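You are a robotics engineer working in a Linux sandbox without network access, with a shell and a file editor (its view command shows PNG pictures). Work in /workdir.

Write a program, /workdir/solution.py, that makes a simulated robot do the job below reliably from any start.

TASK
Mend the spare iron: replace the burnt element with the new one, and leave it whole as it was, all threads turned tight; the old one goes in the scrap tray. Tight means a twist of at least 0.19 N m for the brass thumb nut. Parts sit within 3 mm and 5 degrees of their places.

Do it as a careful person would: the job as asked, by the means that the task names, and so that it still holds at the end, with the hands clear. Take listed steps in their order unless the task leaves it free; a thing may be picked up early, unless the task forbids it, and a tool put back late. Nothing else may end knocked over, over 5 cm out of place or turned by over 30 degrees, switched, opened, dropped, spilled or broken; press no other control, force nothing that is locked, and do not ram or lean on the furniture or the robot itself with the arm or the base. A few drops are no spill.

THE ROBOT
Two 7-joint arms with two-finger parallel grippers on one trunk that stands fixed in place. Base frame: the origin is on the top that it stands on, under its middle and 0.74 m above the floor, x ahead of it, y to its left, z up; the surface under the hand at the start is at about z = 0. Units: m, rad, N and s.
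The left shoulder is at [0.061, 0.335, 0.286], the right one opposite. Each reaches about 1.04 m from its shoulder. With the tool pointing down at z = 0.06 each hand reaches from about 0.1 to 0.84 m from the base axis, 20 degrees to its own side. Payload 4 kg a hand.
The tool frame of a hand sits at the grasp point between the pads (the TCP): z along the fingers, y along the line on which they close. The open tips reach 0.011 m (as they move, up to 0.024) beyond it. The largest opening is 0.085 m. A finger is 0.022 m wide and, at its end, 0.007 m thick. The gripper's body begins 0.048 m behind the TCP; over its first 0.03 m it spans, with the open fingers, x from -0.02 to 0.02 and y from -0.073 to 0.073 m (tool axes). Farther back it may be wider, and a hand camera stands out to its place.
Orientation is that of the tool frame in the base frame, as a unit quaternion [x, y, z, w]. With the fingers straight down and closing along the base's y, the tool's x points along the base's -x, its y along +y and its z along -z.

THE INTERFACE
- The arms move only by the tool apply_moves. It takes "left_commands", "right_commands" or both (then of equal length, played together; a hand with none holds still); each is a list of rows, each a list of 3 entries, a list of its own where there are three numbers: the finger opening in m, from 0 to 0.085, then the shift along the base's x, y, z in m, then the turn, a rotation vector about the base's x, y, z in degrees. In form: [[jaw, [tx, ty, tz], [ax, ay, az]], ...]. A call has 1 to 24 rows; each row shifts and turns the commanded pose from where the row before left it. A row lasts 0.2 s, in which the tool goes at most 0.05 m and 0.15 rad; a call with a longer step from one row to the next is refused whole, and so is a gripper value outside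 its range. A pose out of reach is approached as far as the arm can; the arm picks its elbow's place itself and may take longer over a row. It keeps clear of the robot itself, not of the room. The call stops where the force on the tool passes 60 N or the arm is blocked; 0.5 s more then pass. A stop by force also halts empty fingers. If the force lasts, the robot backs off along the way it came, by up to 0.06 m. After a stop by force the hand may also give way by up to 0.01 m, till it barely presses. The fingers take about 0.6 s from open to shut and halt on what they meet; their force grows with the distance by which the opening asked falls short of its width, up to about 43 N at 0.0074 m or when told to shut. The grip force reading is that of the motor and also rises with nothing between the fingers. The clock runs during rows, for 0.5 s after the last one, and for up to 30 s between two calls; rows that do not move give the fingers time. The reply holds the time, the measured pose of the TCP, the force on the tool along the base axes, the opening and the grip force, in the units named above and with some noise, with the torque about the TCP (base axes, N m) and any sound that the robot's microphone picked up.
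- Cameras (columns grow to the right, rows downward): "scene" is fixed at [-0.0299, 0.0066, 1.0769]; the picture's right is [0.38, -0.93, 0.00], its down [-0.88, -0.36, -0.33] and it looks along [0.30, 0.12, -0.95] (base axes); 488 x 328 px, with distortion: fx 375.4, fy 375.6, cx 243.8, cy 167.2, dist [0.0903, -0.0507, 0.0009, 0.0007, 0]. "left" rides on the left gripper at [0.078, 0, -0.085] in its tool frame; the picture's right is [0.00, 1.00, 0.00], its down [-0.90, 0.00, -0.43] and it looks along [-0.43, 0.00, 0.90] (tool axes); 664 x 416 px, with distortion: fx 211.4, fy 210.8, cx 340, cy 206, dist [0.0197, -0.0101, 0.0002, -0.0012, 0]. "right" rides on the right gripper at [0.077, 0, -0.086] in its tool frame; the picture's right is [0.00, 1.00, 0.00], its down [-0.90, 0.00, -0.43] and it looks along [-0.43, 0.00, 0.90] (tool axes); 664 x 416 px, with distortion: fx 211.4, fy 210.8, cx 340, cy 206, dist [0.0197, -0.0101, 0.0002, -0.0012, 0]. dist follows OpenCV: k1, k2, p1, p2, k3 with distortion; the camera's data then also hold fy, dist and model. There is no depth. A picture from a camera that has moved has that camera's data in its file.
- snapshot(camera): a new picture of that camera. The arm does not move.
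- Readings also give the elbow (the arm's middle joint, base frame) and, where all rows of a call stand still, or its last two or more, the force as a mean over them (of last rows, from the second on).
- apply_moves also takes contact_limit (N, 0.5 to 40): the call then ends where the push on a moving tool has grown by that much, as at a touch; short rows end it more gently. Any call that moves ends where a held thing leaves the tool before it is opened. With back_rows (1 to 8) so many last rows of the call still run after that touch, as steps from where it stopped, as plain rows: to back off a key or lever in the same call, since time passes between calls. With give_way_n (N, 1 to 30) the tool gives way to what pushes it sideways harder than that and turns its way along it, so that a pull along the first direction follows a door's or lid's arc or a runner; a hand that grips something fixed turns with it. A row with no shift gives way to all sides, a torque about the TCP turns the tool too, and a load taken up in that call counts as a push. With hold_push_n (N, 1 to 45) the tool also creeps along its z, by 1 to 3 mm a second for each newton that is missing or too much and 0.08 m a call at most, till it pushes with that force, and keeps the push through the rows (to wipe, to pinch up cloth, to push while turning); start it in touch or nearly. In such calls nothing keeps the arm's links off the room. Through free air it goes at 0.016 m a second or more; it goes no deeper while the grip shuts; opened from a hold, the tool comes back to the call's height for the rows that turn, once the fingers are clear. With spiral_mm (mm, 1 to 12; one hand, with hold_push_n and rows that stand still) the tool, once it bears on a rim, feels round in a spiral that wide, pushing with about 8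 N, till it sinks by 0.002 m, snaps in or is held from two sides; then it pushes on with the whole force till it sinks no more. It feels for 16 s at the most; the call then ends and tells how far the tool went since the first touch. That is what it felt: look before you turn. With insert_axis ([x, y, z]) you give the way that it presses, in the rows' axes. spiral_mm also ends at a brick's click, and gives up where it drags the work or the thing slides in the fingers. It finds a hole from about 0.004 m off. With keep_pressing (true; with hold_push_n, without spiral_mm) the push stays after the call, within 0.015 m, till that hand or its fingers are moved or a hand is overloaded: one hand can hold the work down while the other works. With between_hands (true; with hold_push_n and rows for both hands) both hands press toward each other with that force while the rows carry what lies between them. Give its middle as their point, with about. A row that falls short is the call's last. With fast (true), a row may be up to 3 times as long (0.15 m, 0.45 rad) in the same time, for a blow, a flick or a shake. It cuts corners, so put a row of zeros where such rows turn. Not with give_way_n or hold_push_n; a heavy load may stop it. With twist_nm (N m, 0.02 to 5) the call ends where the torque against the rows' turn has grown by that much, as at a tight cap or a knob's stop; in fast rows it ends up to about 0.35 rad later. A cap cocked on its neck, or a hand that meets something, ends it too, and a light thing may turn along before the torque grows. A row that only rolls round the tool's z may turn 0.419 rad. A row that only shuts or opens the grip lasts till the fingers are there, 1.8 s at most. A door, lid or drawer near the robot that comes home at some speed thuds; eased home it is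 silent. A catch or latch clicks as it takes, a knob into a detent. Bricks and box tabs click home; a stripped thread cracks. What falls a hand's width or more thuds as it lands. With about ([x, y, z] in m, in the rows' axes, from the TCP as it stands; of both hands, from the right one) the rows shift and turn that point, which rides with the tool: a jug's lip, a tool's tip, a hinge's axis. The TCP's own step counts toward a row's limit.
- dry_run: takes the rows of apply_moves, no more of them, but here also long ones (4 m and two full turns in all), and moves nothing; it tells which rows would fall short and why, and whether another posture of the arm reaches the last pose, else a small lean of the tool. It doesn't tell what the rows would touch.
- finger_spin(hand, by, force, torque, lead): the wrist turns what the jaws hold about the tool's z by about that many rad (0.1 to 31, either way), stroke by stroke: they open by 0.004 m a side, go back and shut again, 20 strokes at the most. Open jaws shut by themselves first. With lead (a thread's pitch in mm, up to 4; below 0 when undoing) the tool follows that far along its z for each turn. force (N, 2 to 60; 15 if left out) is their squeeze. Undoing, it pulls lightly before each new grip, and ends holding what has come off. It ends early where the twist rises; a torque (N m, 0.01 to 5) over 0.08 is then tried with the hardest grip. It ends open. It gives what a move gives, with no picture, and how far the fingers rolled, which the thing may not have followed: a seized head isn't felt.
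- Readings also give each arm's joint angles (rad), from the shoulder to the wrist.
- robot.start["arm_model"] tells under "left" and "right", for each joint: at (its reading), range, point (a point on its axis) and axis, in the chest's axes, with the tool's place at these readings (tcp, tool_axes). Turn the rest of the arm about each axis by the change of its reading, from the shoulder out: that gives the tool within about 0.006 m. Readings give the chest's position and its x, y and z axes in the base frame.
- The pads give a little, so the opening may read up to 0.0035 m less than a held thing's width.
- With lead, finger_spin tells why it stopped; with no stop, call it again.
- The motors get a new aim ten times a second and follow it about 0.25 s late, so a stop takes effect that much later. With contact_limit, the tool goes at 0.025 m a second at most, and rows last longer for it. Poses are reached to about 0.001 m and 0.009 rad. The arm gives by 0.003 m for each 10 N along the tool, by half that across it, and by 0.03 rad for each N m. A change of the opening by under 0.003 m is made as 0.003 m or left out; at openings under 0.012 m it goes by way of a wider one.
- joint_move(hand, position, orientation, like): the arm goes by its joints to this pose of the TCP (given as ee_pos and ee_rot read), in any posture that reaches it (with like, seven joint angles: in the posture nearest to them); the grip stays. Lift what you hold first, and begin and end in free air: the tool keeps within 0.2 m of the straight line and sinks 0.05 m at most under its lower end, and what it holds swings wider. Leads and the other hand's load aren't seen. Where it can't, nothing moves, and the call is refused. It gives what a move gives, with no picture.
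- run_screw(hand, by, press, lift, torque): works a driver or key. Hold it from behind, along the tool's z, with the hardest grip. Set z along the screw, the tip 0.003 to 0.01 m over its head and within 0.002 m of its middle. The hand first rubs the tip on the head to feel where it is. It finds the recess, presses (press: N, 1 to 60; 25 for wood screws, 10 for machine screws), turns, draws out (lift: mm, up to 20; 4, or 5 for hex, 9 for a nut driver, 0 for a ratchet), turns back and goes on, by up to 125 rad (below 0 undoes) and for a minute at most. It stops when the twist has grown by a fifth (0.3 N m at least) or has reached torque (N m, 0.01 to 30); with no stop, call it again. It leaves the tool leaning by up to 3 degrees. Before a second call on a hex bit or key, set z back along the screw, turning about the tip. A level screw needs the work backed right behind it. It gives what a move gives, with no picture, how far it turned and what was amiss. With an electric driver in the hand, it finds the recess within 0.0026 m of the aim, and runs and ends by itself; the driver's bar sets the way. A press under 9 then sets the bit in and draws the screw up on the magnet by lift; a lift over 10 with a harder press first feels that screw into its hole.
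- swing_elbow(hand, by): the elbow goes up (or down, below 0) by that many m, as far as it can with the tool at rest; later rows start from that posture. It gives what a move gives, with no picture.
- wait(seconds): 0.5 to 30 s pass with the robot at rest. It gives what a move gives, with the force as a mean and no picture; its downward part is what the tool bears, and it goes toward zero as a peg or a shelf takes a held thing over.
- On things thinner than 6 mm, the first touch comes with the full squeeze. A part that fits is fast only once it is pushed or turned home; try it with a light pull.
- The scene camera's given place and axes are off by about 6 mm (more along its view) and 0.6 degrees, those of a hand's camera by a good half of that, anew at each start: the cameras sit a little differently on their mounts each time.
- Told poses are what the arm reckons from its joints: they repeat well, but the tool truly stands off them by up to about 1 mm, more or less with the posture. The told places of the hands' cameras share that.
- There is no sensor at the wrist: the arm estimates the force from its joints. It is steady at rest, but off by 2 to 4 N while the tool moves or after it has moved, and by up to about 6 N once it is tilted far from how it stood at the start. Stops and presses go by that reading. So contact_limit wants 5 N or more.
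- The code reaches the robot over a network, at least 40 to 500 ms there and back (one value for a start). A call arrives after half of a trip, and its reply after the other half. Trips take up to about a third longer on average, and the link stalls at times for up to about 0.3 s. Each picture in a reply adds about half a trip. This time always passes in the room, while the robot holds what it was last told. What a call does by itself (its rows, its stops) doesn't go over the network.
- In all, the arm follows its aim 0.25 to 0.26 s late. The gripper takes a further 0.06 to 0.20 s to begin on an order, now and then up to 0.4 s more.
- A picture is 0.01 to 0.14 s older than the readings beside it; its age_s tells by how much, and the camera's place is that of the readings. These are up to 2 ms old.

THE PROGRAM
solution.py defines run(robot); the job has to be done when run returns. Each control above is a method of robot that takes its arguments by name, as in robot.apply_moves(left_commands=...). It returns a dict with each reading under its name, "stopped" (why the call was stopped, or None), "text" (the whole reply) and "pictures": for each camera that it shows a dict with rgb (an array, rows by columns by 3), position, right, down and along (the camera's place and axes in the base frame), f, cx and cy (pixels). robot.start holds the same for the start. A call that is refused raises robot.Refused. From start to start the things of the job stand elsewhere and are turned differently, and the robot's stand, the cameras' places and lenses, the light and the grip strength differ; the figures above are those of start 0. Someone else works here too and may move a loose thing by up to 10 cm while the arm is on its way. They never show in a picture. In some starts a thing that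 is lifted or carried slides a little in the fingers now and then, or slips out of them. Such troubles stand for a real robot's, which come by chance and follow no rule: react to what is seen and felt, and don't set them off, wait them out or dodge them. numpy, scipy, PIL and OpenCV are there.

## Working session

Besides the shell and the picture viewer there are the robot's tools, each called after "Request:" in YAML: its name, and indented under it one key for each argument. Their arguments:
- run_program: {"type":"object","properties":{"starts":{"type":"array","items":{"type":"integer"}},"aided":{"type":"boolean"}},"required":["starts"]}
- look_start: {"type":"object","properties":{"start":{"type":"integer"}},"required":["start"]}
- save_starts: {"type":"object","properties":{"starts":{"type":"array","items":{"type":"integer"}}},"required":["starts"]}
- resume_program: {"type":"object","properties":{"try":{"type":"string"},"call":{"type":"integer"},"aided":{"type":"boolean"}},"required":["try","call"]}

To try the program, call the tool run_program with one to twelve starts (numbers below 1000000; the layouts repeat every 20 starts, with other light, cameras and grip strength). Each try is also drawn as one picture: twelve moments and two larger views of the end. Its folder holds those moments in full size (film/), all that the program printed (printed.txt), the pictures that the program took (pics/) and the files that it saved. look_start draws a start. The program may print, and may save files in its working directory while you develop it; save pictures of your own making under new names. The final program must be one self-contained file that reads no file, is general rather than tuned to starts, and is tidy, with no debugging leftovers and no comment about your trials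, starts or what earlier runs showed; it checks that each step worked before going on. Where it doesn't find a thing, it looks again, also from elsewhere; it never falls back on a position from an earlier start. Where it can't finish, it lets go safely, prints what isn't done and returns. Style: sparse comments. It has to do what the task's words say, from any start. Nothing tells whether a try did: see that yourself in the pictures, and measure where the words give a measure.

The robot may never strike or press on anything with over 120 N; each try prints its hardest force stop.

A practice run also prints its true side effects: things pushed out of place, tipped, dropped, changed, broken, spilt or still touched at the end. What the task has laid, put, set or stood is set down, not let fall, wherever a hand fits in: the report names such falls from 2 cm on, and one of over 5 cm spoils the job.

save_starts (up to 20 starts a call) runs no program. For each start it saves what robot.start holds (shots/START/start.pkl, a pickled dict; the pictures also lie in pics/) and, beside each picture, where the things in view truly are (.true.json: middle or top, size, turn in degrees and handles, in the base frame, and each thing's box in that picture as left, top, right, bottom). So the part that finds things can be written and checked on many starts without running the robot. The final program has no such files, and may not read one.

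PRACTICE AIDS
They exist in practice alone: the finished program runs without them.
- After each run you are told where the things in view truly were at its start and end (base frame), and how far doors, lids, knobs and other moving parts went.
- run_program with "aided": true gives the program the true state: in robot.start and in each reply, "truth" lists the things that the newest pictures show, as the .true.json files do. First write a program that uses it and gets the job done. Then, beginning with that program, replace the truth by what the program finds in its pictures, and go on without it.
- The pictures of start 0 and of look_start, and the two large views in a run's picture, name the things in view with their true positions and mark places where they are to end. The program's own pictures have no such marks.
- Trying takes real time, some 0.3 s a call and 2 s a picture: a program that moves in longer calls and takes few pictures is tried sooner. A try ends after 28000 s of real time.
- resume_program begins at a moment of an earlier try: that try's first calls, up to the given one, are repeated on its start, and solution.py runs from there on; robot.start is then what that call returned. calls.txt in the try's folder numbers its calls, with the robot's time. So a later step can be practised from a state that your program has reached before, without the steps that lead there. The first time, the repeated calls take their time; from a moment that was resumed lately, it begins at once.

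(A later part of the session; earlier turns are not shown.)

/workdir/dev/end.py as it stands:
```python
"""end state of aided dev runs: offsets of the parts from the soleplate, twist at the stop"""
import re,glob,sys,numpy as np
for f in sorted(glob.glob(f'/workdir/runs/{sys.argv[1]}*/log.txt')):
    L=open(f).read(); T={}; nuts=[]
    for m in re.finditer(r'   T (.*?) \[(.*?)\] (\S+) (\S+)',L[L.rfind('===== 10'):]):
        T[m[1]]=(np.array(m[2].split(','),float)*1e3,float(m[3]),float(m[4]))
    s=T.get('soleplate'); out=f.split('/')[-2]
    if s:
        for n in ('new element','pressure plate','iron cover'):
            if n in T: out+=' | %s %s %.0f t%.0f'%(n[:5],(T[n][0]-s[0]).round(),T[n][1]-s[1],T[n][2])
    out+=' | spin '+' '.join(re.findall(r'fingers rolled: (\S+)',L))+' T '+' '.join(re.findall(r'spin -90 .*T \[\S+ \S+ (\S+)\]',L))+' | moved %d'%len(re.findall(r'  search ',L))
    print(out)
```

```bash
cd /workdir; cat src/g_job.py; cat build.py; cat dev/lg.sh
```

```text
# ---------------------------------------------------------------- the job

STROKE = 270
OVER_STUDS = STUD_TOP + 0.018
TILTS = range(-20, 31, 5)
TRIAL_SHIFTS = [(0, 0), (0, 0), (0, 1), (0, -1), (1, 0), (-1, 0), (1, 1), (-1, -1), (1, -1), (-1, 1)]


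class Job(Bench):
    def steps(self):
        return [('look over the bench', self.survey, ()),
                *((f'take the {nut.name} off', self.unscrew, (nut,)) for nut in NUTS),
                *((f'take the {part.name} off', self.take_off, (part,)) for part in (COVER, PLATE)),
                ('put the burnt element in the scrap tray', self.scrap, ()),
                *((f'fit the {part.name}', self.put_on, (part,)) for part in (NEW, PLATE, COVER)),
                *((f'screw the {nut.name} on tight', self.screw_on, (nut,)) for nut in NUTS)]

    def aside(self, part):
        """Where the part had best wait: the nuts on the mat beside the nose, the large parts behind the iron."""
        if part not in NUTS:
            return (self.iron @ Pose([*{COVER: (-0.125, 0.15), PLATE: (0.135, 0.145)}.get(part, (0.3, 0)), 0])).level(0)
        other = self.where[other_nut(part)]
        spots = [(self.iron @ Pose([0.228, y, 0])).level(MAT_TOP) for y in (0.05, -0.05)]
        return max(spots, key=lambda spot: min(0.07, gap(spot, other)[0]))

    def fetch(self, part, targets):
        """Picks the part up in a way that suits one of the targets. Returns the arm and that target."""
        ways = {BURNT: ((0, 180), TILTS), NEW: ((180, 0), TILTS)}.get(part, ())
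        for _ in range(6):
            arm, grip, target, direct = self.plan(part, targets, *ways)
            if not direct:
                turns = (0, 90, 180, 270) if part in (BURNT, NEW) else (0, 180)
                arm, grip, _, _ = self.plan(part, [self.where[part]], turns, TILTS)
                if arm.comfort(self.where[part] @ grip) < 0.05:
                    self.lost = part
                    raise Trouble(f'the {part.name} is out of reach')
            if self.take(arm, part, grip):
                self.lift(arm)
                if direct:
                    return arm, target
                self.put_aside(arm)
        raise Trouble(f'the {part.name} could not be picked up')

    def put_aside(self, arm):
        """Sets the load down out of the way; a nut comes to lie as upright as the grip allows."""
        part, grips = arm.load, []
        wish = self.aside(part)
        if part in NUTS:
            rest = resting(part, arm.hold)[0]
            if rest.tilt < 20 and (rest @ arm.hold.inv()).tilt > 170:
                return self.set_down(arm, Pose(wish.p, yaw=(hand_at(wish.p, 180) @ arm.hold).yaw))
            if rest.tilt > 20:
                next_hand = hand_at(rest.at(NUT_HEAD), azimuth(-rest.R[:, 2] + [MM, 0, 0]), -30) @ Pose([0, 0, -TIPS])
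                grips.append(rest.inv() @ next_hand)
            wish = Pose([0.42, wish.p[1] / 2, 0], yaw=180) @ rest.moved(-rest.p * [1, 1, 0])
        self.set_down(arm, self.free_spot(arm, wish, *grips))

    def take_off(self, part):
        arm, _ = self.fetch(part, [self.aside(part)])
        self.put_aside(arm)

    @staticmethod
    def look_past(arm):
        return arm.look().without(arm.load.at(arm.pose @ arm.hold, 0.004))

    def scrap(self):
        def places():
            return [self.where[TRAY].at_height(TRAY_FLOOR) @ Pose([0, 0, 0], yaw=yaw) @ Pose(-BURNT.middle)
                    for yaw in (0, 180)]

        if self.refit(TRAY, [next(self.lookouts(self.where[TRAY].p))]) is None:
            self.search(TRAY)
        arm, target = self.fetch(BURNT, places())
        self.travel(arm, self.hand_for(arm, target, 0.05))
        view = self.look_past(arm)
        if self.refit(TRAY, [view]) is None:
            self.travel(arm, arm.eased(arm.aim.at_height(TRAVEL_HEIGHT).moved([0.08, 0, 0])))
            if not self.pick_out(TRAY, [view, self.look_past(arm)]):
                raise Trouble('the scrap tray has gone')
        self.set_down(arm, min(places(), key=lambda place: gap(place, target)[1]))
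        inside = self.where[TRAY].inv().at(self.where[BURNT].at(BURNT.footprint))
        if np.any(abs(inside).max(0) > (0.132, 0.0695, 0.01)):
            raise Trouble('the burnt element does not lie flat in the tray')

    def sight_iron(self, arm):
        """Measures the soleplate from either side, past the load, which ends up over it."""
        hand = self.hand_for(arm, self.iron.at_height(OVER_STUDS), arm.load.sag)
        self.travel(arm, arm.eased(hand))
        views = []
        for side in (-1, 1):
            arm.go(arm.eased(hand.moved(self.iron.R @ [0, side * 0.065, 0])))
            views.append(self.look_past(arm))
        result = settle(views, SOLE, self.iron, LEVEL)
        if not result.sure(0.72):
            raise Trouble('the soleplate is not where it was')
        self.move_iron(result.pose)
        arm.go(arm.eased(hand))
        self.check_hold(arm)
        arm.go(self.hand_for(arm, self.iron.at_height(OVER_STUDS)))

    def put_on(self, part):
        arm, _ = self.fetch(part, [self.home(part)])
        self.sight_iron(arm)
        place = self.iron
        for ledge, shift in ((STUD_TOP, 0.0012), (SHANK_TOP, 0.0007)):
            place = self.get_past(arm, place.at_height(ledge - part.entry), shift)
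        if arm.feel(self.hand_for(arm, place.at_height(part.seat), -0.001), 12) > 0.004:
            raise Trouble(f'the {part.name} does not go down')
        self.release(arm)
        view = arm.look()
        self.where[part] = self.home(part)
        moved = self.refit(part, [view])
        if moved is None or moved > 0.003 or part is not COVER and not fit([view], SOLE, self.iron, LEVEL).sure():
            self.lost = part
            raise Trouble(f'the {part.name} does not sit in its place')

    def get_past(self, arm, ledge, shift):
        """Lowers the load past a ledge of both studs, trying to each side if it catches. Returns where it fits."""
        caught = np.array([True, True])
        for along, across in TRIAL_SHIFTS:
            heel, nose = shift * across * caught
            target = ledge @ Pose([shift * along, heel, 0], yaw=np.degrees((nose - heel) / HOLES[1, 0]))
            arm.go(self.hand_for(arm, target, 0.006), 0.005)
            self.check_hold(arm)
            arm.go(self.hand_for(arm, target, 0.003))
            arm.feel(self.hand_for(arm, target, -0.007), 6)
            caught = self.check_hold(arm).at(HOLES)[:, 2] > ledge.p[2] - 0.0035
            if not caught.any():
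                return target
        raise Trouble(f'the {arm.load.name} does not go onto the studs')

    def over_nut(self, arm, nut, roll, height=0.0):
        point = self.where[nut].p.clip([-1, -1, nut.seat], 1)
        return arm.rolled(point + (nut.grip[2] + TIPS + height) * UP, roll)

    def fit_nut(self, nut, views):
        result = settle(views, nut.shape, self.where[nut], UPRIGHT, 0.002)
        if result.met < 0.45:
            self.lost = nut
            raise Trouble(f'the {nut.name} is not on its stud')
        self.where[nut] = result.pose
        return result.pose.p[2]

    def close_in(self, arm, nut, way):
        """Brings the open fingers round a nut on its stud."""
        self.use(arm).grip(NUT_WIDTH + 0.01)
        self.travel(arm, self.over_nut(arm, nut, -way * 40, 0.06))
        view = arm.look()
        arm.spin(-way * (STROKE / 2 - 40))
        self.fit_nut(nut, [view, arm.look()])
        arm.go(self.over_nut(arm, nut, -way * STROKE / 2, 0.02))
        if arm.feel(self.over_nut(arm, nut, -way * STROKE / 2)) > 0.003:
            arm.rise(0.05)
            raise Trouble(f'something is in the way of the {nut.name}')

    def regrip(self, arm, nut, way):
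        """Rolls the open hand back for a stroke. Returns the nut's height.

        The hand keeps its place unless the nut is well off it: following every reading would drag the iron along.
        """
        arm.grip(NUT_WIDTH + 0.007)
        back = -way * STROKE / 2 - arm.roll(arm.aim)
        if abs(back) > 15:
            arm.spin(back)
        height = self.fit_nut(nut, [arm.look()])
        shift = self.over_nut(arm, nut, 0).p - arm.aim.p
        shift[:2] *= np.hypot(*shift[:2]) > 0.0025
        if np.linalg.norm(shift) > 0.001:
            arm.go(arm.aim.moved(shift))
        return height

    def unscrew(self, nut):
        if not self.on_iron(nut):
            return self.put_aside(self.fetch_nut(nut))
        arm = self.handiest(self.home(nut).p, self.aside(nut).p)
        self.close_in(arm, nut, 1)
        first = height = self.regrip(arm, nut, 1)
        for count in range(20):
            arm.grip(0 if height < first + 0.001 else NUT_WIDTH - 0.003)
            arm.spin(STROKE)
            if (count >= 8 or first > THREAD_TOP - 0.0015) and self.comes_off(arm):
                break
            height = self.regrip(arm, nut, 1)
        else:
            raise Trouble(f'the {nut.name} does not come off')
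        arm.load, arm.hold, arm.girth = nut, grip_on(nut).inv(), arm.width
        self.lift(arm)
        self.put_aside(arm)

    @staticmethod
    def comes_off(arm):
        """Pulls lightly at the nut."""
        arm.grip(0)
        before, weight = arm.pose, arm.weigh()
        arm.rise(0.003)
        if weight - arm.weigh() < 4 and arm.pose.p[2] - before.p[2] > 0.002:
            return True
        arm.rise(-0.003)
        return False

    def fetch_nut(self, nut, for_stud=False):
        """Picks up a loose nut squarely, first turning it over or moving it into the open if need be."""
        for _ in range(8):
            arm, grip, ready = self.plan_nut(nut, self.handiest(self.home(nut).p, self.aside(nut).p))
            if ready and for_stud:
                self.sight_cover(arm)
            if self.take(arm, nut, grip):
                self.lift(arm)
                if ready:
                    return arm
                self.put_aside(arm)
        raise Trouble(f'the {nut.name} could not be picked up')

    def sight_cover(self, arm):
        if self.refit(COVER, self.look_round(self.iron.at(COVER.middle), 0.15, arm)) is None:
            raise Trouble('the cover cannot be made out')
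        self.move_iron(self.where[COVER])
        self.where[COVER] = self.home(COVER)

    def start_nut(self, arm, nut):
        """Sets the held nut on its stud."""
        stud = self.home(nut).p
        for _ in range(4):
            target = Pose([*stud[:2], STUD_TOP], yaw=(arm.rolled(stud, STROKE / 2) @ arm.hold).yaw)
            self.carry(arm, target, 0.03)
            arm.go(self.hand_for(arm, target, 0.004), 0.015)
            arm.feel(self.hand_for(arm, target.at_height(THREAD_TOP - 0.0005)), 6)
            pose = self.check_hold(arm)
            caught = pose.p[2] > THREAD_TOP + 0.0015
            if caught:
                caught = 'sank' not in (arm.follow([arm.aim] * 2, hold_push_n=6, spiral_mm=3) or '')
                arm.aim = arm.pose
                pose = self.check_hold(arm)
            if not caught and np.hypot(*(pose.p - stud)[:2]) < 0.007 and pose.p[2] > THREAD_TOP - 0.003:
                return
            arm.rise(0.02)
        raise Trouble(f'the {nut.name} does not go onto its stud')

    def screw_on(self, nut):
        if self.on_iron(nut):
            arm = self.handiest(self.home(nut).p)
            self.close_in(arm, nut, -1)
        else:
            arm = self.fetch_nut(nut, for_stud=True)
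            self.start_nut(arm, nut)
            self.where[nut], arm.load = Pose(self.where[nut].p), None
            arm.spin(-STROKE)
        height = np.inf
        for count in range(24):
            last, height = height, self.regrip(arm, nut, -1)
            stalled = last - height < 0.0003
            if stalled and height < nut.seat + 0.003:
                if self.tighten(arm):
                    arm.grip(NUT_WIDTH + 0.007)
                    return arm.back_off(0.05)
            else:
                arm.grip(NUT_WIDTH - 0.003)
                if stalled or not count:
                    arm.rise(-0.001)
                arm.spin(-STROKE)
        raise Trouble(f'the {nut.name} does not get tight')

    @staticmethod
    def tighten(arm):
        """Turns the nut with the hardest grip. Returns whether it then resists the twist asked for."""
        arm.grip(0)
        arm.spin(-90)
        arm.grip(NUT_WIDTH + 0.007)
        stopped = arm.call('finger_spin', hand=arm.side, by=1.0, torque=0.22, lead=1)
        arm.jaw = arm.width
        return 'rose' in (stopped or '')

    def free_hands(self):
        """Sets down whatever is held and takes the hand up."""
        arm = self.busy
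        if arm is None:
            return
        if arm.load:
            try:
                arm.check_load()
                arm.rise(max(0.0, self.clearing(arm) + arm.load.sag), 0.008)
                self.check_hold(arm)
                self.put_aside(arm)
            except Trouble:
                self.give_up_load(arm)
        arm.grip(max(arm.jaw, min(arm.width + 0.008, WIDE_OPEN)))
        if arm.balks:
            arm.straighten()
        arm.rise(max(0.0, TRAVEL_HEIGHT - arm.aim.p[2]))

    def give_up_load(self, arm):
        """Notes where the load fell, or lowers one that cannot be made out until it touches and lets it go."""
        if arm.load and arm.width > 0.005:
            arm.girth, pose = arm.width, arm.pose @ arm.hold
            spot = self.free_spot(arm, pose.moved(-arm.load.at(pose)[0][:, 2].min() * UP))
            arm.rise(max(0.0, 0.12 - arm.load.at(pose)[0][:, 2].min()), 0.008)
            self.travel(arm, arm.eased(self.hand_for(arm, spot, 0.12)))
            arm.go(self.hand_for(arm, spot, 0.06))
            arm.feel(self.hand_for(arm, spot))
            self.lost = arm.load
            self.release(arm)
        elif arm.load:
            pose = arm.pose @ arm.hold
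            spots = pose.at(arm.load.spots)
            fall = np.min(spots[:, 2] - self.heights(arm.load)[cell(spots)])
            self.where[arm.load] = pose.moved(-max(0, fall) * UP)
            self.lost, arm.load = arm.load, None

    def recover(self):
        self.free_hands()
        if self.iron and self.lost in (None, *NUTS):
            self.find_iron()
        if self.lost:
            self.search(self.lost)
            self.lost = None


def attempt(job, name, step, arguments, tries=7):
    for arm in job.arms:
        arm.balks = 0
    for count in range(tries):
        try:
            if count:
                job.recover()
            step(*arguments)
            return True
        except Trouble as trouble:
            print(f'Trying to {name}: {trouble}.')
    return False


def run(robot):
    job = Job(robot)
    steps = job.steps()
    for index, (name, step, arguments) in enumerate(steps):
        if not attempt(job, name, step, arguments):
            print('Not done:', '; '.join(name for name, _, _ in steps[index:]))
            break
    else:
        print('The iron is mended.')
    attempt(job, 'take the hands away', job.free_hands, ())
"""python build.py final | dev [last=N] [tries=N] [resume=RUN:STEP] [drops=nut:0.5,plate:0.3,max:3,tip:1,seed:0] [skip=3,4]"""
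import sys, glob, pickle
src = ''.join(open(f).read() for f in sorted(glob.glob('/workdir/src/*.py')))
if sys.argv[1] == 'dev':
    o = dict(a.split('=') for a in sys.argv[2:]); state, first = None, 0
    if 'resume' in o:
        run, first = o['resume'].split(':'); d = glob.glob(f'/workdir/runs/{run}*')[0]
        state = pickle.load(open(f'{d}/state{first}.pkl', 'rb')); print(d, 'call', state['calls'])
    model = {k: {'point': v['point']} for k, v in pickle.load(open('/workdir/shots/0/start.pkl', 'rb'))['arm_model'].items()}
    src += open('/workdir/dev/tail.py').read() + f"FIRST, LAST, TRIES = {first}, {o.get('last', 10)}, {o.get('tries', 4)}\nSTATE = {state!r}\nARM_MODEL = {model!r}\nDROPS = dict({o.get('drops', '').replace(':', '=')})\nSKIP = [{o.get('skip', '')}]\n"
    if 'extra' in o: src += open(o['extra']).read()
compile(src, 'solution.py', 'exec'); open('/workdir/solution.py', 'w').write(src); print(src.count('\n'), 'lines')
#!/bin/bash
# lg.sh RUN FROM_CALL TO_CALL [width]: brief log
awk -v a=$2 -v b=$3 '$1>=a && $1<=b' /workdir/runs/$1/log.txt | grep -v " go (\| look [0-9]\|swing_elbow\|   T " | sed 's/  */ /g' | cut -c1-${4:-170}
```

```bash
cd /workdir; python dev/end.py 037 2>&1 | tail -20; for s in 262 241 253; do echo "== $s"; cat runs/037_start$s/printed.txt | head -20; done; grep -n "does not go" runs/037_start262/log.txt runs/037_start241/log.txt; awk 'length>120' src/*.py | wc -l; python -m pyflakes solution.py 2>&1 | head
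```

```text
037_start241 | new e [ 0.  3. -5.] 0 t0 | iron  [ 0.  0. 34.] 0 t0 | spin 0.017 0.367 T 0.14 0.31 | moved 0
037_start242 | new e [-1.  3. -5.] 0 t0 | iron  [ 0.  1. 34.] 0 t0 | spin 0.175 0.017 T -0.1 0.18 | moved 1
037_start244 | new e [ 1.  3. -5.] 0 t0 | iron  [-1.  0. 34.] 0 t0 | spin 0.227 0.017 T 0.1 0.24 | moved 0
037_start247 | new e [-1.  3. -5.] 0 t0 | iron  [ 0.  0. 34.] 0 t0 | spin 0.279 0.035 T 0.24 0.61 | moved 0
037_start248 | new e [ 1.  2. -5.] 0 t0 | iron  [ 0.  0. 34.] 0 t0 | spin 0.017 0.035 T -0.02 0.14 | moved 1
037_start249 | new e [ 0.  2. -5.] 0 t0 | iron  [-1.  1. 34.] 0 t0 | spin 0.017 0.0 T 0.0 0.29 | moved 0
037_start251 | new e [ 0.  2. -5.] 0 t0 | iron  [ 1. -1. 34.] 0 t0 | spin 0.035 0.035 T -0.23 -0.04 | moved 0
037_start253 | new e [ 1.  2. -5.] 0 t0 | iron  [ 0. -1. 34.] 0 t0 | spin 0.017 0.035 T 0.4 0.29 | moved 1
037_start256 | new e [ 0.  3. -5.] 0 t0 | iron  [-1.  0. 34.] 0 t0 | spin 0.0 0.035 T 0.18 0.03 | moved 0
037_start259 | new e [ 1.  3. -5.] 1 t0 | press [ 1.  2. -2.] 0 t0 | iron  [ 0.  0. 34.] 0 t0 | spin 0.017 0.349 T 0.11 0.26 | moved 0
037_start262 | new e [ 0.  1. -5.] 0 t0 | iron  [ 0.  0. 34.] 0 t0 | spin 0.017 0.279 T -0.05 0.19 | moved 0
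037_start268 | new e [ 0.  3. -5.] 0 t0 | iron  [ 1.  1. 34.] 0 t0 | spin 0.279 0.262 T 0.26 0.31 | moved 0
== 262
Trying to fit the pressure plate: the pressure plate does not go down.
step 10 ok t 994.9 calls 561
The iron is mended.
== 241
Trying to fit the cover: the cover does not go onto the studs.
step 10 ok t 1089.5 calls 605
The iron is mended.
== 253
Trying to screw the heel nut on tight: the heel nut slipped.
step 10 ok t 1178.3 calls 547
The iron is mended.
runs/037_start262/log.txt:359: 293  499.3  TROUBLE the pressure plate does not go down
runs/037_start241/log.txt:463: 387  647.3  TROUBLE the cover does not go onto the studs
0
python3.13: No module named pyflakes
```

```bash
cd /workdir; sed -n 335,365p runs/037_start262/log.txt | cut -c1-220; echo; sed -n 400,466p runs/037_start241/log.txt | cut -c1-200; echo; tail -25 runs/037_start253/log.txt | cut -c1-200; cat dev/end.py
```

```text
 272  478.6    go (175.6 -87.2 126.5 y-90.00 t179.74) err (0.7 0.9 -0.2 a0.1) F [-0. -1. -4.]
 273  478.6    look 69 right (176.3 -86.3 126.3 y-90.08 t179.84) w 0.0128 F [-0.4 -0.6 -3.8]
 274  481.1    go (292.9 -114.0 126.5 y-90.00 t179.74) err (-0.5 0.5 -0.4 a0.1) F [-1.  0. -3.]
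 275  481.1    look 70 right (292.4 -113.5 126.1 y-90.08 t179.84) w 0.0128 F [-1.3  0.1 -2.7]
 275  481.1    settle [v69 v70] sole (228.2 -26.5 20.8 y-90.07 t0.03) d [0.2 0.3 0.6] [ 0.   -0.03 -0.06] met 1.00 vis 0.39
 276  483.2    go (227.9 -114.0 126.5 y-90.00 t179.74) err (0.5 -0.0 -0.5 a0.1) F [-1. -1. -3.]
 277  483.2    look 71 right (228.4 -114.0 126.0 y-90.08 t179.74) w 0.0128 F [-0.6 -1.3 -2.9]
 278  484.3    go (227.7 -115.1 126.7 y-90.02 t178.47) err (0.7 0.5 -0.1 a0.2) F [-0.  1. -4.]
 278  484.3  get_past right (228.2 -26.5 67.0 y-90.07 t0.00) 0.0012
 279  485.6    go (227.7 -115.1 114.7 y-90.02 t178.47) err (0.6 0.1 0.1 a0.1) F [ 0.  0. -3.]
 280  485.6    look 72 right (228.3 -115.0 114.8 y-90.00 t178.46) w 0.0128 F [ 0.1  0.5 -3.1]
 281  486.9    go (228.0 -114.8 111.9 y-90.03 t178.30) err (-0.1 -0.1 -0.2 a0.2) F [ 0.  1. -2.]
 282  488.2    feel right (228.0 -114.8 101.9 y-90.03 t178.30) 6 -> 0.0000
 283  488.2    look 73 right (228.5 -114.3 102.1 y-90.00 t178.46) w 0.0128 F [-0.5  0.  -2.1]
 283  488.2  get_past right (228.2 -26.5 53.0 y-90.07 t0.00) 0.0007
 284  489.6    go (228.1 -115.0 101.2 y-90.01 t178.35) err (0.5 0.8 -0.5 a0.1) F [-0.  0. -2.]
 285  489.6    look 74 right (228.6 -114.2 100.7 y-90.00 t178.46) w 0.0128 F [-0.2  0.2 -2.1]
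 286  490.9    go (227.8 -114.7 98.2 y-90.03 t178.35) err (-0.2 0.2 0.2 a0.1) F [-1. -1. -3.]
 287  492.2      !! apply_moves {'contact_limit': 6} stopped in row 3 (right hand): the force on the tool changed by as much as was asked; the commanded pose now lies on the row's line, as far along as the tool got
 289  494.3    feel right (227.8 -114.7 88.2 y-90.03 t178.35) 6 -> 0.0000
 290  494.3    look 75 right (227.7 -115.5 88.3 y-90.00 t178.12) w 0.0128 F [-0.5  0.4 -4.2]
 291  497.1    !! apply_moves {'contact_limit': 12} stopped in row 7 (right hand): the force on the tool changed by as much as was asked; the commanded pose now lies on the row's line, as far along as the tool got
 293  499.3    !! apply_moves {'contact_limit': 12} stopped in row 2 (right hand): the force on the tool changed by as much as was asked; the commanded pose now lies on the row's line, as far along as the tool got
 293  499.3  feel right (227.9 -115.3 64.0 y-89.99 t178.38) 12 -> 0.0045
 293  499.3  TROUBLE the pressure plate does not go down
 293  499.3  free_hands 
 295  501.5    look 76 right (227.6 -115.5 130.0 y-90.00 t178.13) w 0.0128 F [-0.4 -0.8 -4.2]
 295  501.5    put_aside right
 295  501.5      free_spot right (373.1 -161.7 0.0 y-90.07 t0.00) -> (373.1 -161.7 0.0 y-90.07 t0.00)
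 295  501.5      set_down right (373.1 -161.7 0.0 y-90.07 t0.00)
 295  501.5        route right 0.136 0 of 1 rows 7 cost 0.000

 325  589.7    go (279.6 -116.6 144.7 y-89.79 t179.03) err (-0.3 0.1 -0.3 a0.2) F [ 0.  0. -4.]
 326  589.7    look 85 right (279.3 -116.5 144.4 y-89.84 t178.97) w 0.0228 F [ 0.   0.2 -3.7]
 327  591.1    go (279.5 -116.8 141.4 y-89.83 t178.95) err (-0.4 0.1 -0.1 a0.1) F [ 0.  0. -2.]
 328  592.4      !! apply_moves {'contact_limit': 6} stopped in row 3 (right hand): the force on the tool changed by as much as was asked; the commanded pose now lies on the row's line, as far along a
 330  594.6      !! apply_moves {'contact_limit': 6} stopped in row 3 (right hand): the force on the tool changed by as much as was asked; the commanded pose now lies on the row's line, as far along a
 330  594.6    feel right (279.5 -116.8 131.4 y-89.83 t178.95) 6 -> 0.0083
 331  594.6    look 86 right (279.0 -117.1 139.7 y-89.92 t179.03) w 0.0228 F [-0.5  0.  -3.2]
 332  595.9    go (280.3 -117.0 144.4 y-89.86 t178.94) err (0.4 0.6 -0.4 a0.1) F [-0. -0. -4.]
 333  595.9    look 87 right (280.7 -116.4 144.0 y-89.92 t179.03) w 0.0228 F [-0.1 -0.2 -4.4]
 334  597.3    go (281.1 -116.7 141.8 y-89.87 t178.95) err (0.3 -0.3 -0.4 a0.1) F [-1. -0. -3.]
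 335  598.6      !! apply_moves {'contact_limit': 6} stopped in row 3 (right hand): the force on the tool changed by as much as was asked; the commanded pose now lies on the row's line, as far along a
 337  600.9      !! apply_moves {'contact_limit': 6} stopped in row 3 (right hand): the force on the tool changed by as much as was asked; the commanded pose now lies on the row's line, as far along a
 337  600.9    feel right (281.1 -116.7 131.8 y-89.87 t178.95) 6 -> 0.0072
 338  600.9    look 88 right (281.2 -117.1 139.0 y-89.92 t179.03) w 0.0228 F [-1.1  0.  -2.8]
 339  602.5    go (278.2 -117.1 144.2 y-89.87 t178.91) err (0.6 0.3 0.8 a0.2) F [ 1. -1. -4.]
 340  602.5    look 89 right (278.8 -116.8 145.0 y-89.84 t178.97) w 0.0228 F [ 0.6 -0.6 -4.2]
 341  603.8    go (278.3 -116.7 141.4 y-89.77 t178.94) err (0.6 -0.3 0.9 a0.3) F [ 2. -1. -2.]
 342  605.1      !! apply_moves {'contact_limit': 6} stopped in row 3 (right hand): the force on the tool changed by as much as was asked; the commanded pose now lies on the row's line, as far along a
 344  607.4      !! apply_moves {'contact_limit': 6} stopped in row 3 (right hand): the force on the tool changed by as much as was asked; the commanded pose now lies on the row's line, as far along a
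 344  607.4    feel right (278.3 -116.7 131.4 y-89.77 t178.94) 6 -> 0.0082
 345  607.4    look 90 right (278.5 -117.4 139.6 y-89.84 t178.70) w 0.0228 F [-0.1 -0.5 -1.9]
 346  609.0    go (279.6 -117.9 144.4 y-89.80 t178.60) err (0.0 -0.1 -0.2 a0.4) F [ 0.  0. -4.]
 347  609.0    look 91 right (279.6 -118.0 144.2 y-89.59 t178.26) w 0.0228 F [ 0.1  0.3 -4.2]
 348  610.3    go (279.9 -117.6 141.5 y-89.65 t178.47) err (-0.1 -0.4 -0.0 a0.5) F [ 1.  0. -3.]
 349  611.6      !! apply_moves {'contact_limit': 6} stopped in row 3 (right hand): the force on the tool changed by as much as was asked; the commanded pose now lies on the row's line, as far along a
 351  614.1      !! apply_moves {'contact_limit': 6} stopped in row 3 (right hand): the force on the tool changed by as much as was asked; the commanded pose now lies on the row's line, as far along a
 351  614.1    feel right (279.9 -117.6 131.5 y-89.65 t178.47) 6 -> 0.0067
 352  614.1    look 92 right (280.5 -118.0 138.2 y-89.34 t178.28) w 0.0228 F [ 0.1 -0.4 -3.1]
 353  615.6    go (279.7 -115.7 144.0 y-89.73 t178.90) err (0.3 -0.6 0.7 a0.4) F [ 1. -1. -4.]
 354  615.6    look 93 right (280.0 -116.3 144.7 y-89.67 t178.80) w 0.0228 F [ 0.6 -1.3 -4. ]
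 355  617.1    go (279.9 -115.9 141.2 y-89.73 t178.68) err (-0.1 -0.4 0.2 a0.3) F [ 1. -1. -3.]
 356  618.4      !! apply_moves {'contact_limit': 6} stopped in row 3 (right hand): the force on the tool changed by as much as was asked; the commanded pose now lies on the row's line, as far along a
 358  620.7      !! apply_moves {'contact_limit': 6} stopped in row 3 (right hand): the force on the tool changed by as much as was asked; the commanded pose now lies on the row's line, as far along a
 358  620.7    feel right (279.9 -115.9 131.2 y-89.73 t178.68) 6 -> 0.0081
 359  620.7    look 94 right (280.0 -116.3 139.3 y-89.51 t178.61) w 0.0228 F [ 0.3 -1.  -2.1]
 360  622.2    go (281.0 -118.2 143.9 y-89.62 t178.59) err (-0.2 0.7 -0.8 a0.3) F [-1.  1. -4.]
 361  622.2    look 95 right (280.8 -117.5 143.1 y-89.50 t178.51) w 0.0228 F [-0.8  0.6 -4.2]
 362  623.6    go (281.1 -117.8 140.9 y-89.69 t178.68) err (-0.5 0.4 0.4 a0.3) F [-0.  1. -3.]
 363  624.9      !! apply_moves {'contact_limit': 6} stopped in row 3 (right hand): the force on the tool changed by as much as was asked; the commanded pose now lies on the row's line, as far along a
 365  627.1      !! apply_moves {'contact_limit': 6} stopped in row 3 (right hand): the force on the tool changed by as much as was asked; the commanded pose now lies on the row's line, as far along a
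 365  627.1    feel right (281.1 -117.8 130.9 y-89.69 t178.68) 6 -> 0.0097
 366  627.1    look 96 right (280.8 -117.3 140.5 y-89.83 t178.33) w 0.0228 F [ 1.   1.5 -4.1]
 367  628.7    go (278.6 -116.0 147.6 y-89.88 t177.52) err (0.6 -0.6 -0.1 a0.6) F [ 0. -0. -5.]
 368  628.7    look 97 right (279.2 -116.6 147.5 y-89.83 t178.05) w 0.0228 F [ 0.5 -0.5 -5.3]
 369  630.1    go (278.2 -116.3 144.3 y-89.84 t177.53) err (0.7 -0.9 -0.1 a0.3) F [ 2. -2. -4.]
 370  631.3      !! apply_moves {'contact_limit': 6} stopped in row 2 (right hand): the force on the tool changed by as much as was asked; the commanded pose now lies on the row's line, as far along a
 372  633.5      !! apply_moves {'contact_limit': 6} stopped in row 3 (right hand): the force on the tool changed by as much as was asked; the commanded pose now lies on the row's line, as far along a
 372  633.5    feel right (278.2 -116.3 134.3 y-89.84 t177.53) 6 -> 0.0092
 373  633.5    look 98 right (278.4 -117.1 143.5 y-89.83 t177.58) w 0.0228 F [-0.1 -1.4 -4.1]
 374  635.6    go (278.3 -118.8 147.7 y-89.83 t177.13) err (0.3 -0.2 -0.6 a0.3) F [ 2. -0. -4.]
 375  635.6    look 99 right (278.6 -119.0 147.1 y-89.82 t176.97) w 0.0228 F [ 2.3 -0.2 -4.4]
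 376  637.0    go (278.5 -118.7 145.0 y-89.86 t177.34) err (0.1 0.4 0.5 a0.1) F [ 2. -1. -2.]
 377  638.3      !! apply_moves {'contact_limit': 6} stopped in row 3 (right hand): the force on the tool changed by as much as was asked; the commanded pose now lies on the row's line, as far along a
 379  640.8      !! apply_moves {'contact_limit': 6} stopped in row 3 (right hand): the force on the tool changed by as much as was asked; the commanded pose now lies on the row's line, as far along a
 379  640.8    feel right (278.5 -118.7 135.0 y-89.86 t177.34) 6 -> 0.0072
 380  640.8    look 100 right (277.9 -118.9 142.2 y-89.82 t177.18) w 0.0228 F [ 1.6  0.4 -2. ]
 381  642.3    go (280.3 -116.5 147.2 y-89.89 t177.16) err (-1.2 -0.6 -0.4 a0.1) F [ 0. -2. -5.]
 382  642.3    look 101 right (279.1 -117.1 146.8 y-89.81 t177.10) w 0.0228 F [ 0.3 -2.  -4.9]
 383  643.6    go (280.5 -116.4 144.4 y-89.84 t177.26) err (-0.9 -0.0 0.3 a0.3) F [ 0. -2. -3.]
 384  644.9      !! apply_moves {'contact_limit': 6} stopped in row 3 (right hand): the force on the tool changed by as much as was asked; the commanded pose now lies on the row's line, as far along a
 386  647.3      !! apply_moves {'contact_limit': 6} stopped in row 3 (right hand): the force on the tool changed by as much as was asked; the commanded pose now lies on the row's line, as far along a
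 386  647.3    feel right (280.5 -116.4 134.4 y-89.84 t177.26) 6 -> 0.0081
 387  647.3    look 102 right (280.0 -117.0 142.5 y-89.81 t177.06) w 0.0228 F [-0.4 -1.  -2.6]
 387  647.3  TROUBLE the cover does not go onto the studs
 387  647.3  free_hands 
 389  649.7    look 103 right (280.2 -116.6 188.2 y-89.81 t177.06) w 0.0228 F [-0.2  0.1 -4.4]
 389  649.7    put_aside right

 533 1138.0  spin -270 got 0.0 drift [ 0.4  0.  -0.1] F [-0. -0.  0.] T [0.05, 0.12, 0.11] w 0.0244
 535 1144.3  spin 270 got -0.1 drift [-0.6 -0.2 -0.2] F [0. 1. 2.] T [-0.11, 0.22, 0.2] w 0.0316
 536 1144.3  look 136 left (277.8 -107.7 86.3 y-108.71 t179.77) w 0.0316 F [0.  1.2 2.1]
 536 1144.3  settle [v136] nose nut (277.4 -106.0 57.8 y0.00 t0.00) d [ 0.   0.  -0.6] [0. 0. 0.] met 0.80 vis 0.45
 538 1151.0  spin -270 got 0.0 drift [ 0.8 -0.1  1.1] F [1. 1. 2.] T [0.13, 0.21, 0.14] w 0.0241
 540 1157.0  spin 270 got 0.4 drift [-0.5 -0.3  0.5] F [1. 2. 2.] T [-0.3, 0.25, 0.14] w 0.0307
 541 1157.0  look 137 left (277.8 -107.6 86.7 y-108.30 t179.49) w 0.0307 F [1.  2.4 1.9]
 541 1157.0  settle [v137] nose nut (277.4 -105.7 57.8 y0.00 t0.00) d [ 0.   0.2 -0. ] [0. 0. 0.] met 0.79 vis 0.44
 543 1161.3  spin -90 got 0.1 drift [ 0.5 -0.1 -0.7] F [ 1. -1.  2.] T [-0.04, 0.22, 0.29] w 0.0249
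 545 1175.4  !! finger_spin {'hand': 'left', 'by': 1.0, 'torque': 0.22, 'lead': 1} fingers rolled: 0.035 | strokes: 2 | stopped: the twist at the wrist rose to the torque asked for
 547 1178.3     T new element [0.279, -0.025, 0.033] -90.0 0
 547 1178.3     T iron cover [0.278, -0.028, 0.072] -90.0 0
 547 1178.3     T brass thumb nut [0.278, 0.074, 0.064] -137.0 0
 547 1178.3     T brass thumb nut [0.278, -0.107, 0.064] -138.0 0
 547 1178.3     T rubber service mat [0.279, -0.029, 0.005] -90.0 0
 547 1178.3     T soleplate [0.278, -0.027, 0.038] -90.0 0
 547 1178.3     T scrap tray [0.309, 0.318, 0.014] -102.0 0
 547 1178.3  ===== 99 take the hands away
 547 1178.3  free_hands 
 549 1181.4     T new element [0.279, -0.025, 0.033] -90.0 0
 549 1181.4     T iron cover [0.278, -0.028, 0.072] -90.0 0
 549 1181.4     T brass thumb nut [0.278, 0.074, 0.064] -137.0 0
 549 1181.4     T brass thumb nut [0.278, -0.107, 0.064] -138.0 0
 549 1181.4     T rubber service mat [0.279, -0.029, 0.005] -90.0 0
 549 1181.4     T soleplate [0.278, -0.027, 0.038] -90.0 0
"""end state of aided dev runs: offsets of the parts from the soleplate, twist at the stop"""
import re,glob,sys,numpy as np
for f in sorted(glob.glob(f'/workdir/runs/{sys.argv[1]}*/log.txt')):
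    L=open(f).read(); T={}; nuts=[]
    for m in re.finditer(r'   T (.*?) \[(.*?)\] (\S+) (\S+)',L[L.rfind('===== 10'):]):
        T[m[1]]=(np.array(m[2].split(','),float)*1e3,float(m[3]),float(m[4]))
    s=T.get('soleplate'); out=f.split('/')[-2]
    if s:
        for n in ('new element','pressure plate','iron cover'):
            if n in T: out+=' | %s %s %.0f t%.0f'%(n[:5],(T[n][0]-s[0]).round(),T[n][1]-s[1],T[n][2])
    out+=' | spin '+' '.join(re.findall(r'fingers rolled: (\S+)',L))+' T '+' '.join(re.findall(r'spin -90 .*T \[\S+ \S+ (\S+)\]',L))+' | moved %d'%len(re.findall(r'  search ',L))
    print(out)
```

```bash
cd /workdir; sed -n 365,400p runs/037_start241/log.txt | cut -c1-200; echo ...; sed -n 466,530p runs/037_start241/log.txt | cut -c1-200
```

```text
 299  558.3     T brass thumb nut [0.229, -0.256, 0.016] 104.0 0
 299  558.3     T burnt element [0.295, 0.229, 0.016] 73.0 0
 299  558.3     T soleplate [0.28, -0.129, 0.038] -90.0 0
 299  558.3     T rubber service mat [0.28, -0.13, 0.005] -90.0 0
 299  558.3     T scrap tray [0.295, 0.229, 0.014] -107.0 0
 299  558.3  ===== 8 fit the cover
 299  558.3  plan cover [(279.4 -27.1 22.0 y-89.85 t0.00)] -> [right (90.3 0.0 93.0 y-0.00 t180.00) (279.4 -27.1 22.0 y-89.85 t0.00) True]
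 299  558.3  take right cover (90.3 0.0 93.0 y-0.00 t180.00)
 302  563.7    go (430.4 8.1 143.0 y-89.79 t180.00) err (-0.5 -0.5 0.1 a0.1) F [ 0. -1. -0.]
 303  563.7    look 77 right (429.9 7.6 143.1 y-89.84 t180.00) w 0.0464 F [ 0.3 -0.6 -0.3]
 303  563.7    settle [v77] cover (429.3 98.2 0.4 y-89.80 t0.03) d [ 0.2 -0.7  0.3] [-0.    0.03 -0.02] met 0.92 vis 0.70
 304  567.5    feel right (429.6 7.9 93.3 y-89.80 t180.00) -> 0.0000
 305  567.5    look 78 right (429.7 7.9 92.4 y-89.84 t179.84) w 0.0464 F [1.5 0.  1.6]
 305  567.5    settle [v78] cover (429.4 98.1 0.4 y-89.81 t0.02) d [0.1 0.1 0.1] [-0.01  0.01 -0.  ] met 0.92 vis 0.61
 306  569.2  lift right
 307  570.8    feel right (429.6 7.9 108.1 y-89.81 t179.97) 20 -> 0.0000
 309  572.3    look 79 right (429.8 8.2 133.8 y-89.84 t180.00) w 0.0224 F [-0.1 -0.3 -3.5]
 309  572.3  sight_iron right
 309  572.3    route right 0.184 0 of 1 rows 7 cost 0.000
 311  576.3    go (238.3 -85.4 183.6 y-89.92 t179.92) err (-0.7 0.1 0.3 a0.2) F [ 1. -1. -3.]
 312  576.3    look 80 right (237.6 -85.3 183.9 y-89.84 t179.84) w 0.0228 F [ 0.8 -1.  -2.7]
 313  578.0    go (345.0 -117.0 183.6 y-89.92 t179.92) err (0.5 -0.7 -0.5 a0.2) F [-0.  0. -3.]
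 314  578.0    look 81 right (345.5 -117.7 183.1 y-89.84 t179.89) w 0.0228 F [-0.3  0.  -3.1]
 314  578.0    settle [v80 v81] sole (278.9 -26.6 20.2 y-89.83 t0.00) d [-0.5 -0.5  0. ] [-0.    0.    0.02] met 1.00 vis 0.15
 315  579.6    go (280.0 -117.2 183.6 y-89.92 t179.92) err (-0.2 0.4 0.0 a0.2) F [ 1.  1. -4.]
 316  579.6    look 82 right (279.8 -116.8 183.6 y-89.84 t179.84) w 0.0228 F [ 1.1  1.1 -4.1]
 317  580.9    go (278.9 -116.2 181.7 y-89.81 t179.01) err (0.6 0.4 0.1 a0.4) F [ 0.  1. -3.]
 317  580.9  get_past right (278.9 -26.6 42.0 y-89.83 t0.00) 0.0012
 318  583.3    go (278.9 -116.2 144.7 y-89.81 t179.01) err (-0.0 -0.1 0.1 a0.2) F [ 0. -0. -2.]
 319  583.3    look 83 right (278.9 -116.3 144.8 y-89.84 t178.85) w 0.0228 F [ 0.1 -0.1 -2. ]
 320  584.6    go (278.9 -116.7 141.7 y-89.80 t178.99) err (0.7 0.4 -0.5 a0.1) F [ 0.  0. -2.]
 321  586.0      !! apply_moves {'contact_limit': 6} stopped in row 3 (right hand): the force on the tool changed by as much as was asked; the commanded pose now lies on the row's line, as far along a
 323  588.2      !! apply_moves {'contact_limit': 6} stopped in row 3 (right hand): the force on the tool changed by as much as was asked; the commanded pose now lies on the row's line, as far along a
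 323  588.2    feel right (278.9 -116.7 131.7 y-89.80 t178.99) 6 -> 0.0080
 324  588.2    look 84 right (279.1 -116.9 139.7 y-89.84 t178.97) w 0.0228 F [ 0.5  0.3 -1.8]
 325  589.7    go (279.6 -116.6 144.7 y-89.79 t179.03) err (-0.3 0.1 -0.3 a0.2) F [ 0.  0. -4.]
...
 389  649.7    put_aside right
 389  649.7      free_spot right (428.5 98.8 0.0 y-89.83 t0.00) -> (428.5 98.8 0.0 y-89.83 t0.00)
 389  649.7      set_down right (428.5 98.8 0.0 y-89.83 t0.00)
 389  649.7        route right 0.191 0 of 1 rows 6 cost 0.000
 391  653.5        go (429.1 8.0 139.8 y-89.80 t177.50) err (0.4 0.4 0.7 a0.0) F [ 0.  1. -4.]
 392  653.5        look 104 right (429.5 8.4 140.5 y-89.82 t177.53) w 0.0228 F [ 0.4  0.9 -3.6]
 393  655.6        go (429.5 8.4 136.6 y-89.90 t177.30) err (-0.1 1.1 -0.4 a0.2) F [-0.  1. -3.]
 394  658.4        feel right (429.5 8.4 98.6 y-89.90 t177.30) -> 0.0000
 394  658.4        release right
 397  661.1        look 105 right (430.9 7.2 149.0 y-89.81 t177.08) w 0.0368 F [0.8 0.8 0.4]
 397  661.1        settle [v105] cover (429.3 100.9 0.3 y-89.82 t0.02) d [-2.   0.8  0.3] [0.01 0.01 0.01] met 0.88 vis 0.69
 399  663.8  find_iron 
 402  668.7    look 106 right (290.1 -117.8 199.4 y179.89 t179.84) w 0.0848 F [0.5 0.5 0.7]
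 402  668.7    settle [v106] sole (277.7 -26.6 20.2 y-89.53 t0.00) d [-0.  -1.2  0. ] [-0.   0.   0.3] met 0.94 vis 0.59
 402  668.7    settle [v106] mat (279.4 -129.6 -0.2 y90.05 t0.01) d [-0.3 -0.4 -0.2] [ 0.01  0.   -0.07] met 0.87 vis 0.67
 402  668.7    settle [v106] mat (279.4 -129.5 -0.3 y90.05 t0.01) d [-0.3 -1.  -0.3] [ 0.01  0.   -0.36] met 0.88 vis 0.67
 402  668.7  plan cover [(277.7 -26.6 22.0 y-89.53 t0.00)] -> [right (90.3 0.0 93.0 y-0.00 t180.00) (277.7 -26.6 22.0 y-89.53 t0.00) True]
 402  668.7  take right cover (90.3 0.0 93.0 y-0.00 t180.00)
 405  675.8    go (429.6 10.6 143.3 y-89.82 t180.00) err (0.0 -0.3 0.1 a0.3) F [-0.  0. -0.]
 406  675.8    look 107 right (429.6 10.3 143.4 y-90.00 t179.77) w 0.0460 F [-0.1  0.1 -0.5]
 406  675.8    settle [v107] cover (429.3 100.6 0.5 y-89.84 t0.02) d [ 0.2 -0.1  0.2] [ 0.    0.02 -0.01] met 0.89 vis 0.70
 407  679.5    feel right (429.5 10.3 93.5 y-89.84 t180.00) -> 0.0000
 408  679.5    look 108 right (429.4 10.6 93.0 y-90.00 t179.74) w 0.0460 F [-0.1  0.2  0.5]
 408  679.5    settle [v108] cover (429.4 100.6 0.4 y-89.82 t0.02) d [ 0.   0.1 -0.1] [-0.02  0.    0.01] met 0.92 vis 0.61
 409  681.3  lift right
 410  683.0    feel right (429.5 10.4 108.4 y-89.87 t179.95) 20 -> 0.0000
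 412  684.5    look 109 right (429.8 10.6 133.7 y-90.00 t179.74) w 0.0228 F [ 0.5  0.6 -4.1]
 412  684.5  sight_iron right
 412  684.5    route right 0.184 0 of 1 rows 7 cost 0.000
 414  688.4    go (237.1 -84.9 183.7 y-89.71 t179.88) err (-0.5 0.4 -0.3 a0.2) F [ 1. -1. -3.]
 415  688.4    look 110 right (236.6 -84.5 183.4 y-89.51 t179.74) w 0.0228 F [ 0.8 -1.  -2.7]
 416  690.3    go (343.6 -116.4 183.7 y-89.71 t179.88) err (0.3 -0.4 0.3 a0.2) F [-0. -0. -4.]
 417  690.3    look 111 right (343.9 -116.8 184.0 y-89.51 t179.74) w 0.0228 F [-0.3 -0.2 -4.2]
 417  690.3    settle [v110 v111] sole (278.0 -26.1 20.2 y-89.74 t0.00) d [-0.5  0.4  0. ] [ 0.   -0.   -0.21] met 1.00 vis 0.15
 418  691.8    go (278.6 -116.9 183.7 y-89.71 t179.88) err (-0.7 -0.4 0.1 a0.2) F [ 1.  0. -4.]
 419  691.8    look 112 right (277.9 -117.3 183.8 y-89.51 t179.77) w 0.0228 F [ 1.3  0.  -3.6]
 420  693.2    go (278.5 -116.2 177.9 y-89.83 t179.77) err (0.2 -0.4 0.2 a0.2) F [ 0.  0. -3.]
 420  693.2  get_past right (278.0 -26.1 42.0 y-89.74 t0.00) 0.0012
 421  695.6    go (278.5 -116.2 140.9 y-89.83 t179.77) err (0.1 -0.1 0.1 a0.2) F [ 1. -1. -3.]
 422  695.6    look 113 right (278.6 -116.3 141.0 y-90.00 t179.74) w 0.0228 F [ 0.7 -0.7 -2.6]
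 423  696.9    go (278.9 -116.4 137.7 y-89.87 t179.40) err (-0.1 0.6 0.0 a0.4) F [ 0. -1. -2.]
 424  698.1      !! apply_moves {'contact_limit': 6} stopped in row 2 (right hand): the force on the tool changed by as much as was asked; the commanded pose now lies on the row's line, as far along a
 426  700.4    feel right (278.9 -116.4 127.7 y-89.87 t179.40) 6 -> 0.0000
 427  700.4    look 114 right (279.0 -116.9 127.8 y-89.84 t179.19) w 0.0228 F [ 0.1 -0.2 -1.9]
 427  700.4  get_past right (278.0 -26.1 28.0 y-89.74 t0.00) 0.0007
 428  701.7    go (278.8 -116.6 126.7 y-89.67 t179.05) err (-0.2 0.2 0.0 a0.3) F [ 1. -1. -2.]
 429  701.7    look 115 right (278.6 -116.4 126.7 y-89.84 t179.30) w 0.0228 F [ 0.8 -0.6 -1.5]
 430  703.1    go (278.5 -116.6 123.9 y-89.74 t179.14) err (0.3 -0.0 0.6 a0.2) F [ 1. -1. -1.]
 431  704.4    feel right (278.5 -116.6 113.9 y-89.74 t179.14) 6 -> 0.0000
 432  704.4    look 116 right (278.6 -116.6 115.5 y-89.84 t179.17) w 0.0228 F [ 1.5 -1.3  1.1]
 433  705.8  feel right (278.5 -116.6 114.2 y-89.73 t178.85) 12 -> 0.0000
 433  705.8  release right
 436  708.7  look 117 right (278.6 -116.9 164.3 y-89.35 t178.66) w 0.0368 F [-0.7  1.  -0.3]
 436  708.7  settle [v117] cover (278.2 -26.3 22.0 y-89.78 t0.04) d [0.2 0.1 0. ] [ 0.   -0.04 -0.03] met 0.85 vis 0.67
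 436  708.7     T new element [0.279, -0.126, 0.033] -90.0 0
 436  708.7     T iron cover [0.279, -0.128, 0.072] -90.0 0
 436  708.7     T brass thumb nut [0.329, -0.256, 0.016] 105.0 0
 436  708.7     T brass thumb nut [0.229, -0.256, 0.016] 104.0 0
 436  708.7     T burnt element [0.295, 0.229, 0.016] 73.0 0
 436  708.7     T soleplate [0.28, -0.128, 0.038] -90.0 0
 436  708.7     T rubber service mat [0.28, -0.13, 0.005] -90.0 0
 436  708.7     T scrap tray [0.295, 0.229, 0.014] -107.0 0
 436  708.7  ===== 9 screw the heel nut on tight
 436  708.7  plan_nut heel nut left -> [left (0.0 0.0 28.0 y-60.00 t180.00) True]
 436  708.7  look_round [ 0.2785 -0.1276  0.0202] 0.1500 left
```

```bash
cd /workdir; cp -r src dev/src_037; python build.py final; tail -20 solution.py; grep -n "truth\|open(\|pickle\|\.load(" solution.py | head; md5sum solution.py
```

```text
1770 lines
        try:
            if count:
                job.recover()
            step(*arguments)
            return True
        except Trouble as trouble:
            print(f'Trying to {name}: {trouble}.')
    return False


def run(robot):
    job = Job(robot)
    steps = job.steps()
    for index, (name, step, arguments) in enumerate(steps):
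        if not attempt(job, name, step, arguments):
            print('Not done:', '; '.join(name for name, _, _ in steps[index:]))
            break
    else:
        print('The iron is mended.')
    attempt(job, 'take the hands away', job.free_hands, ())
ae4f4961d40838caba642d3494b9fb6f  solution.py
```

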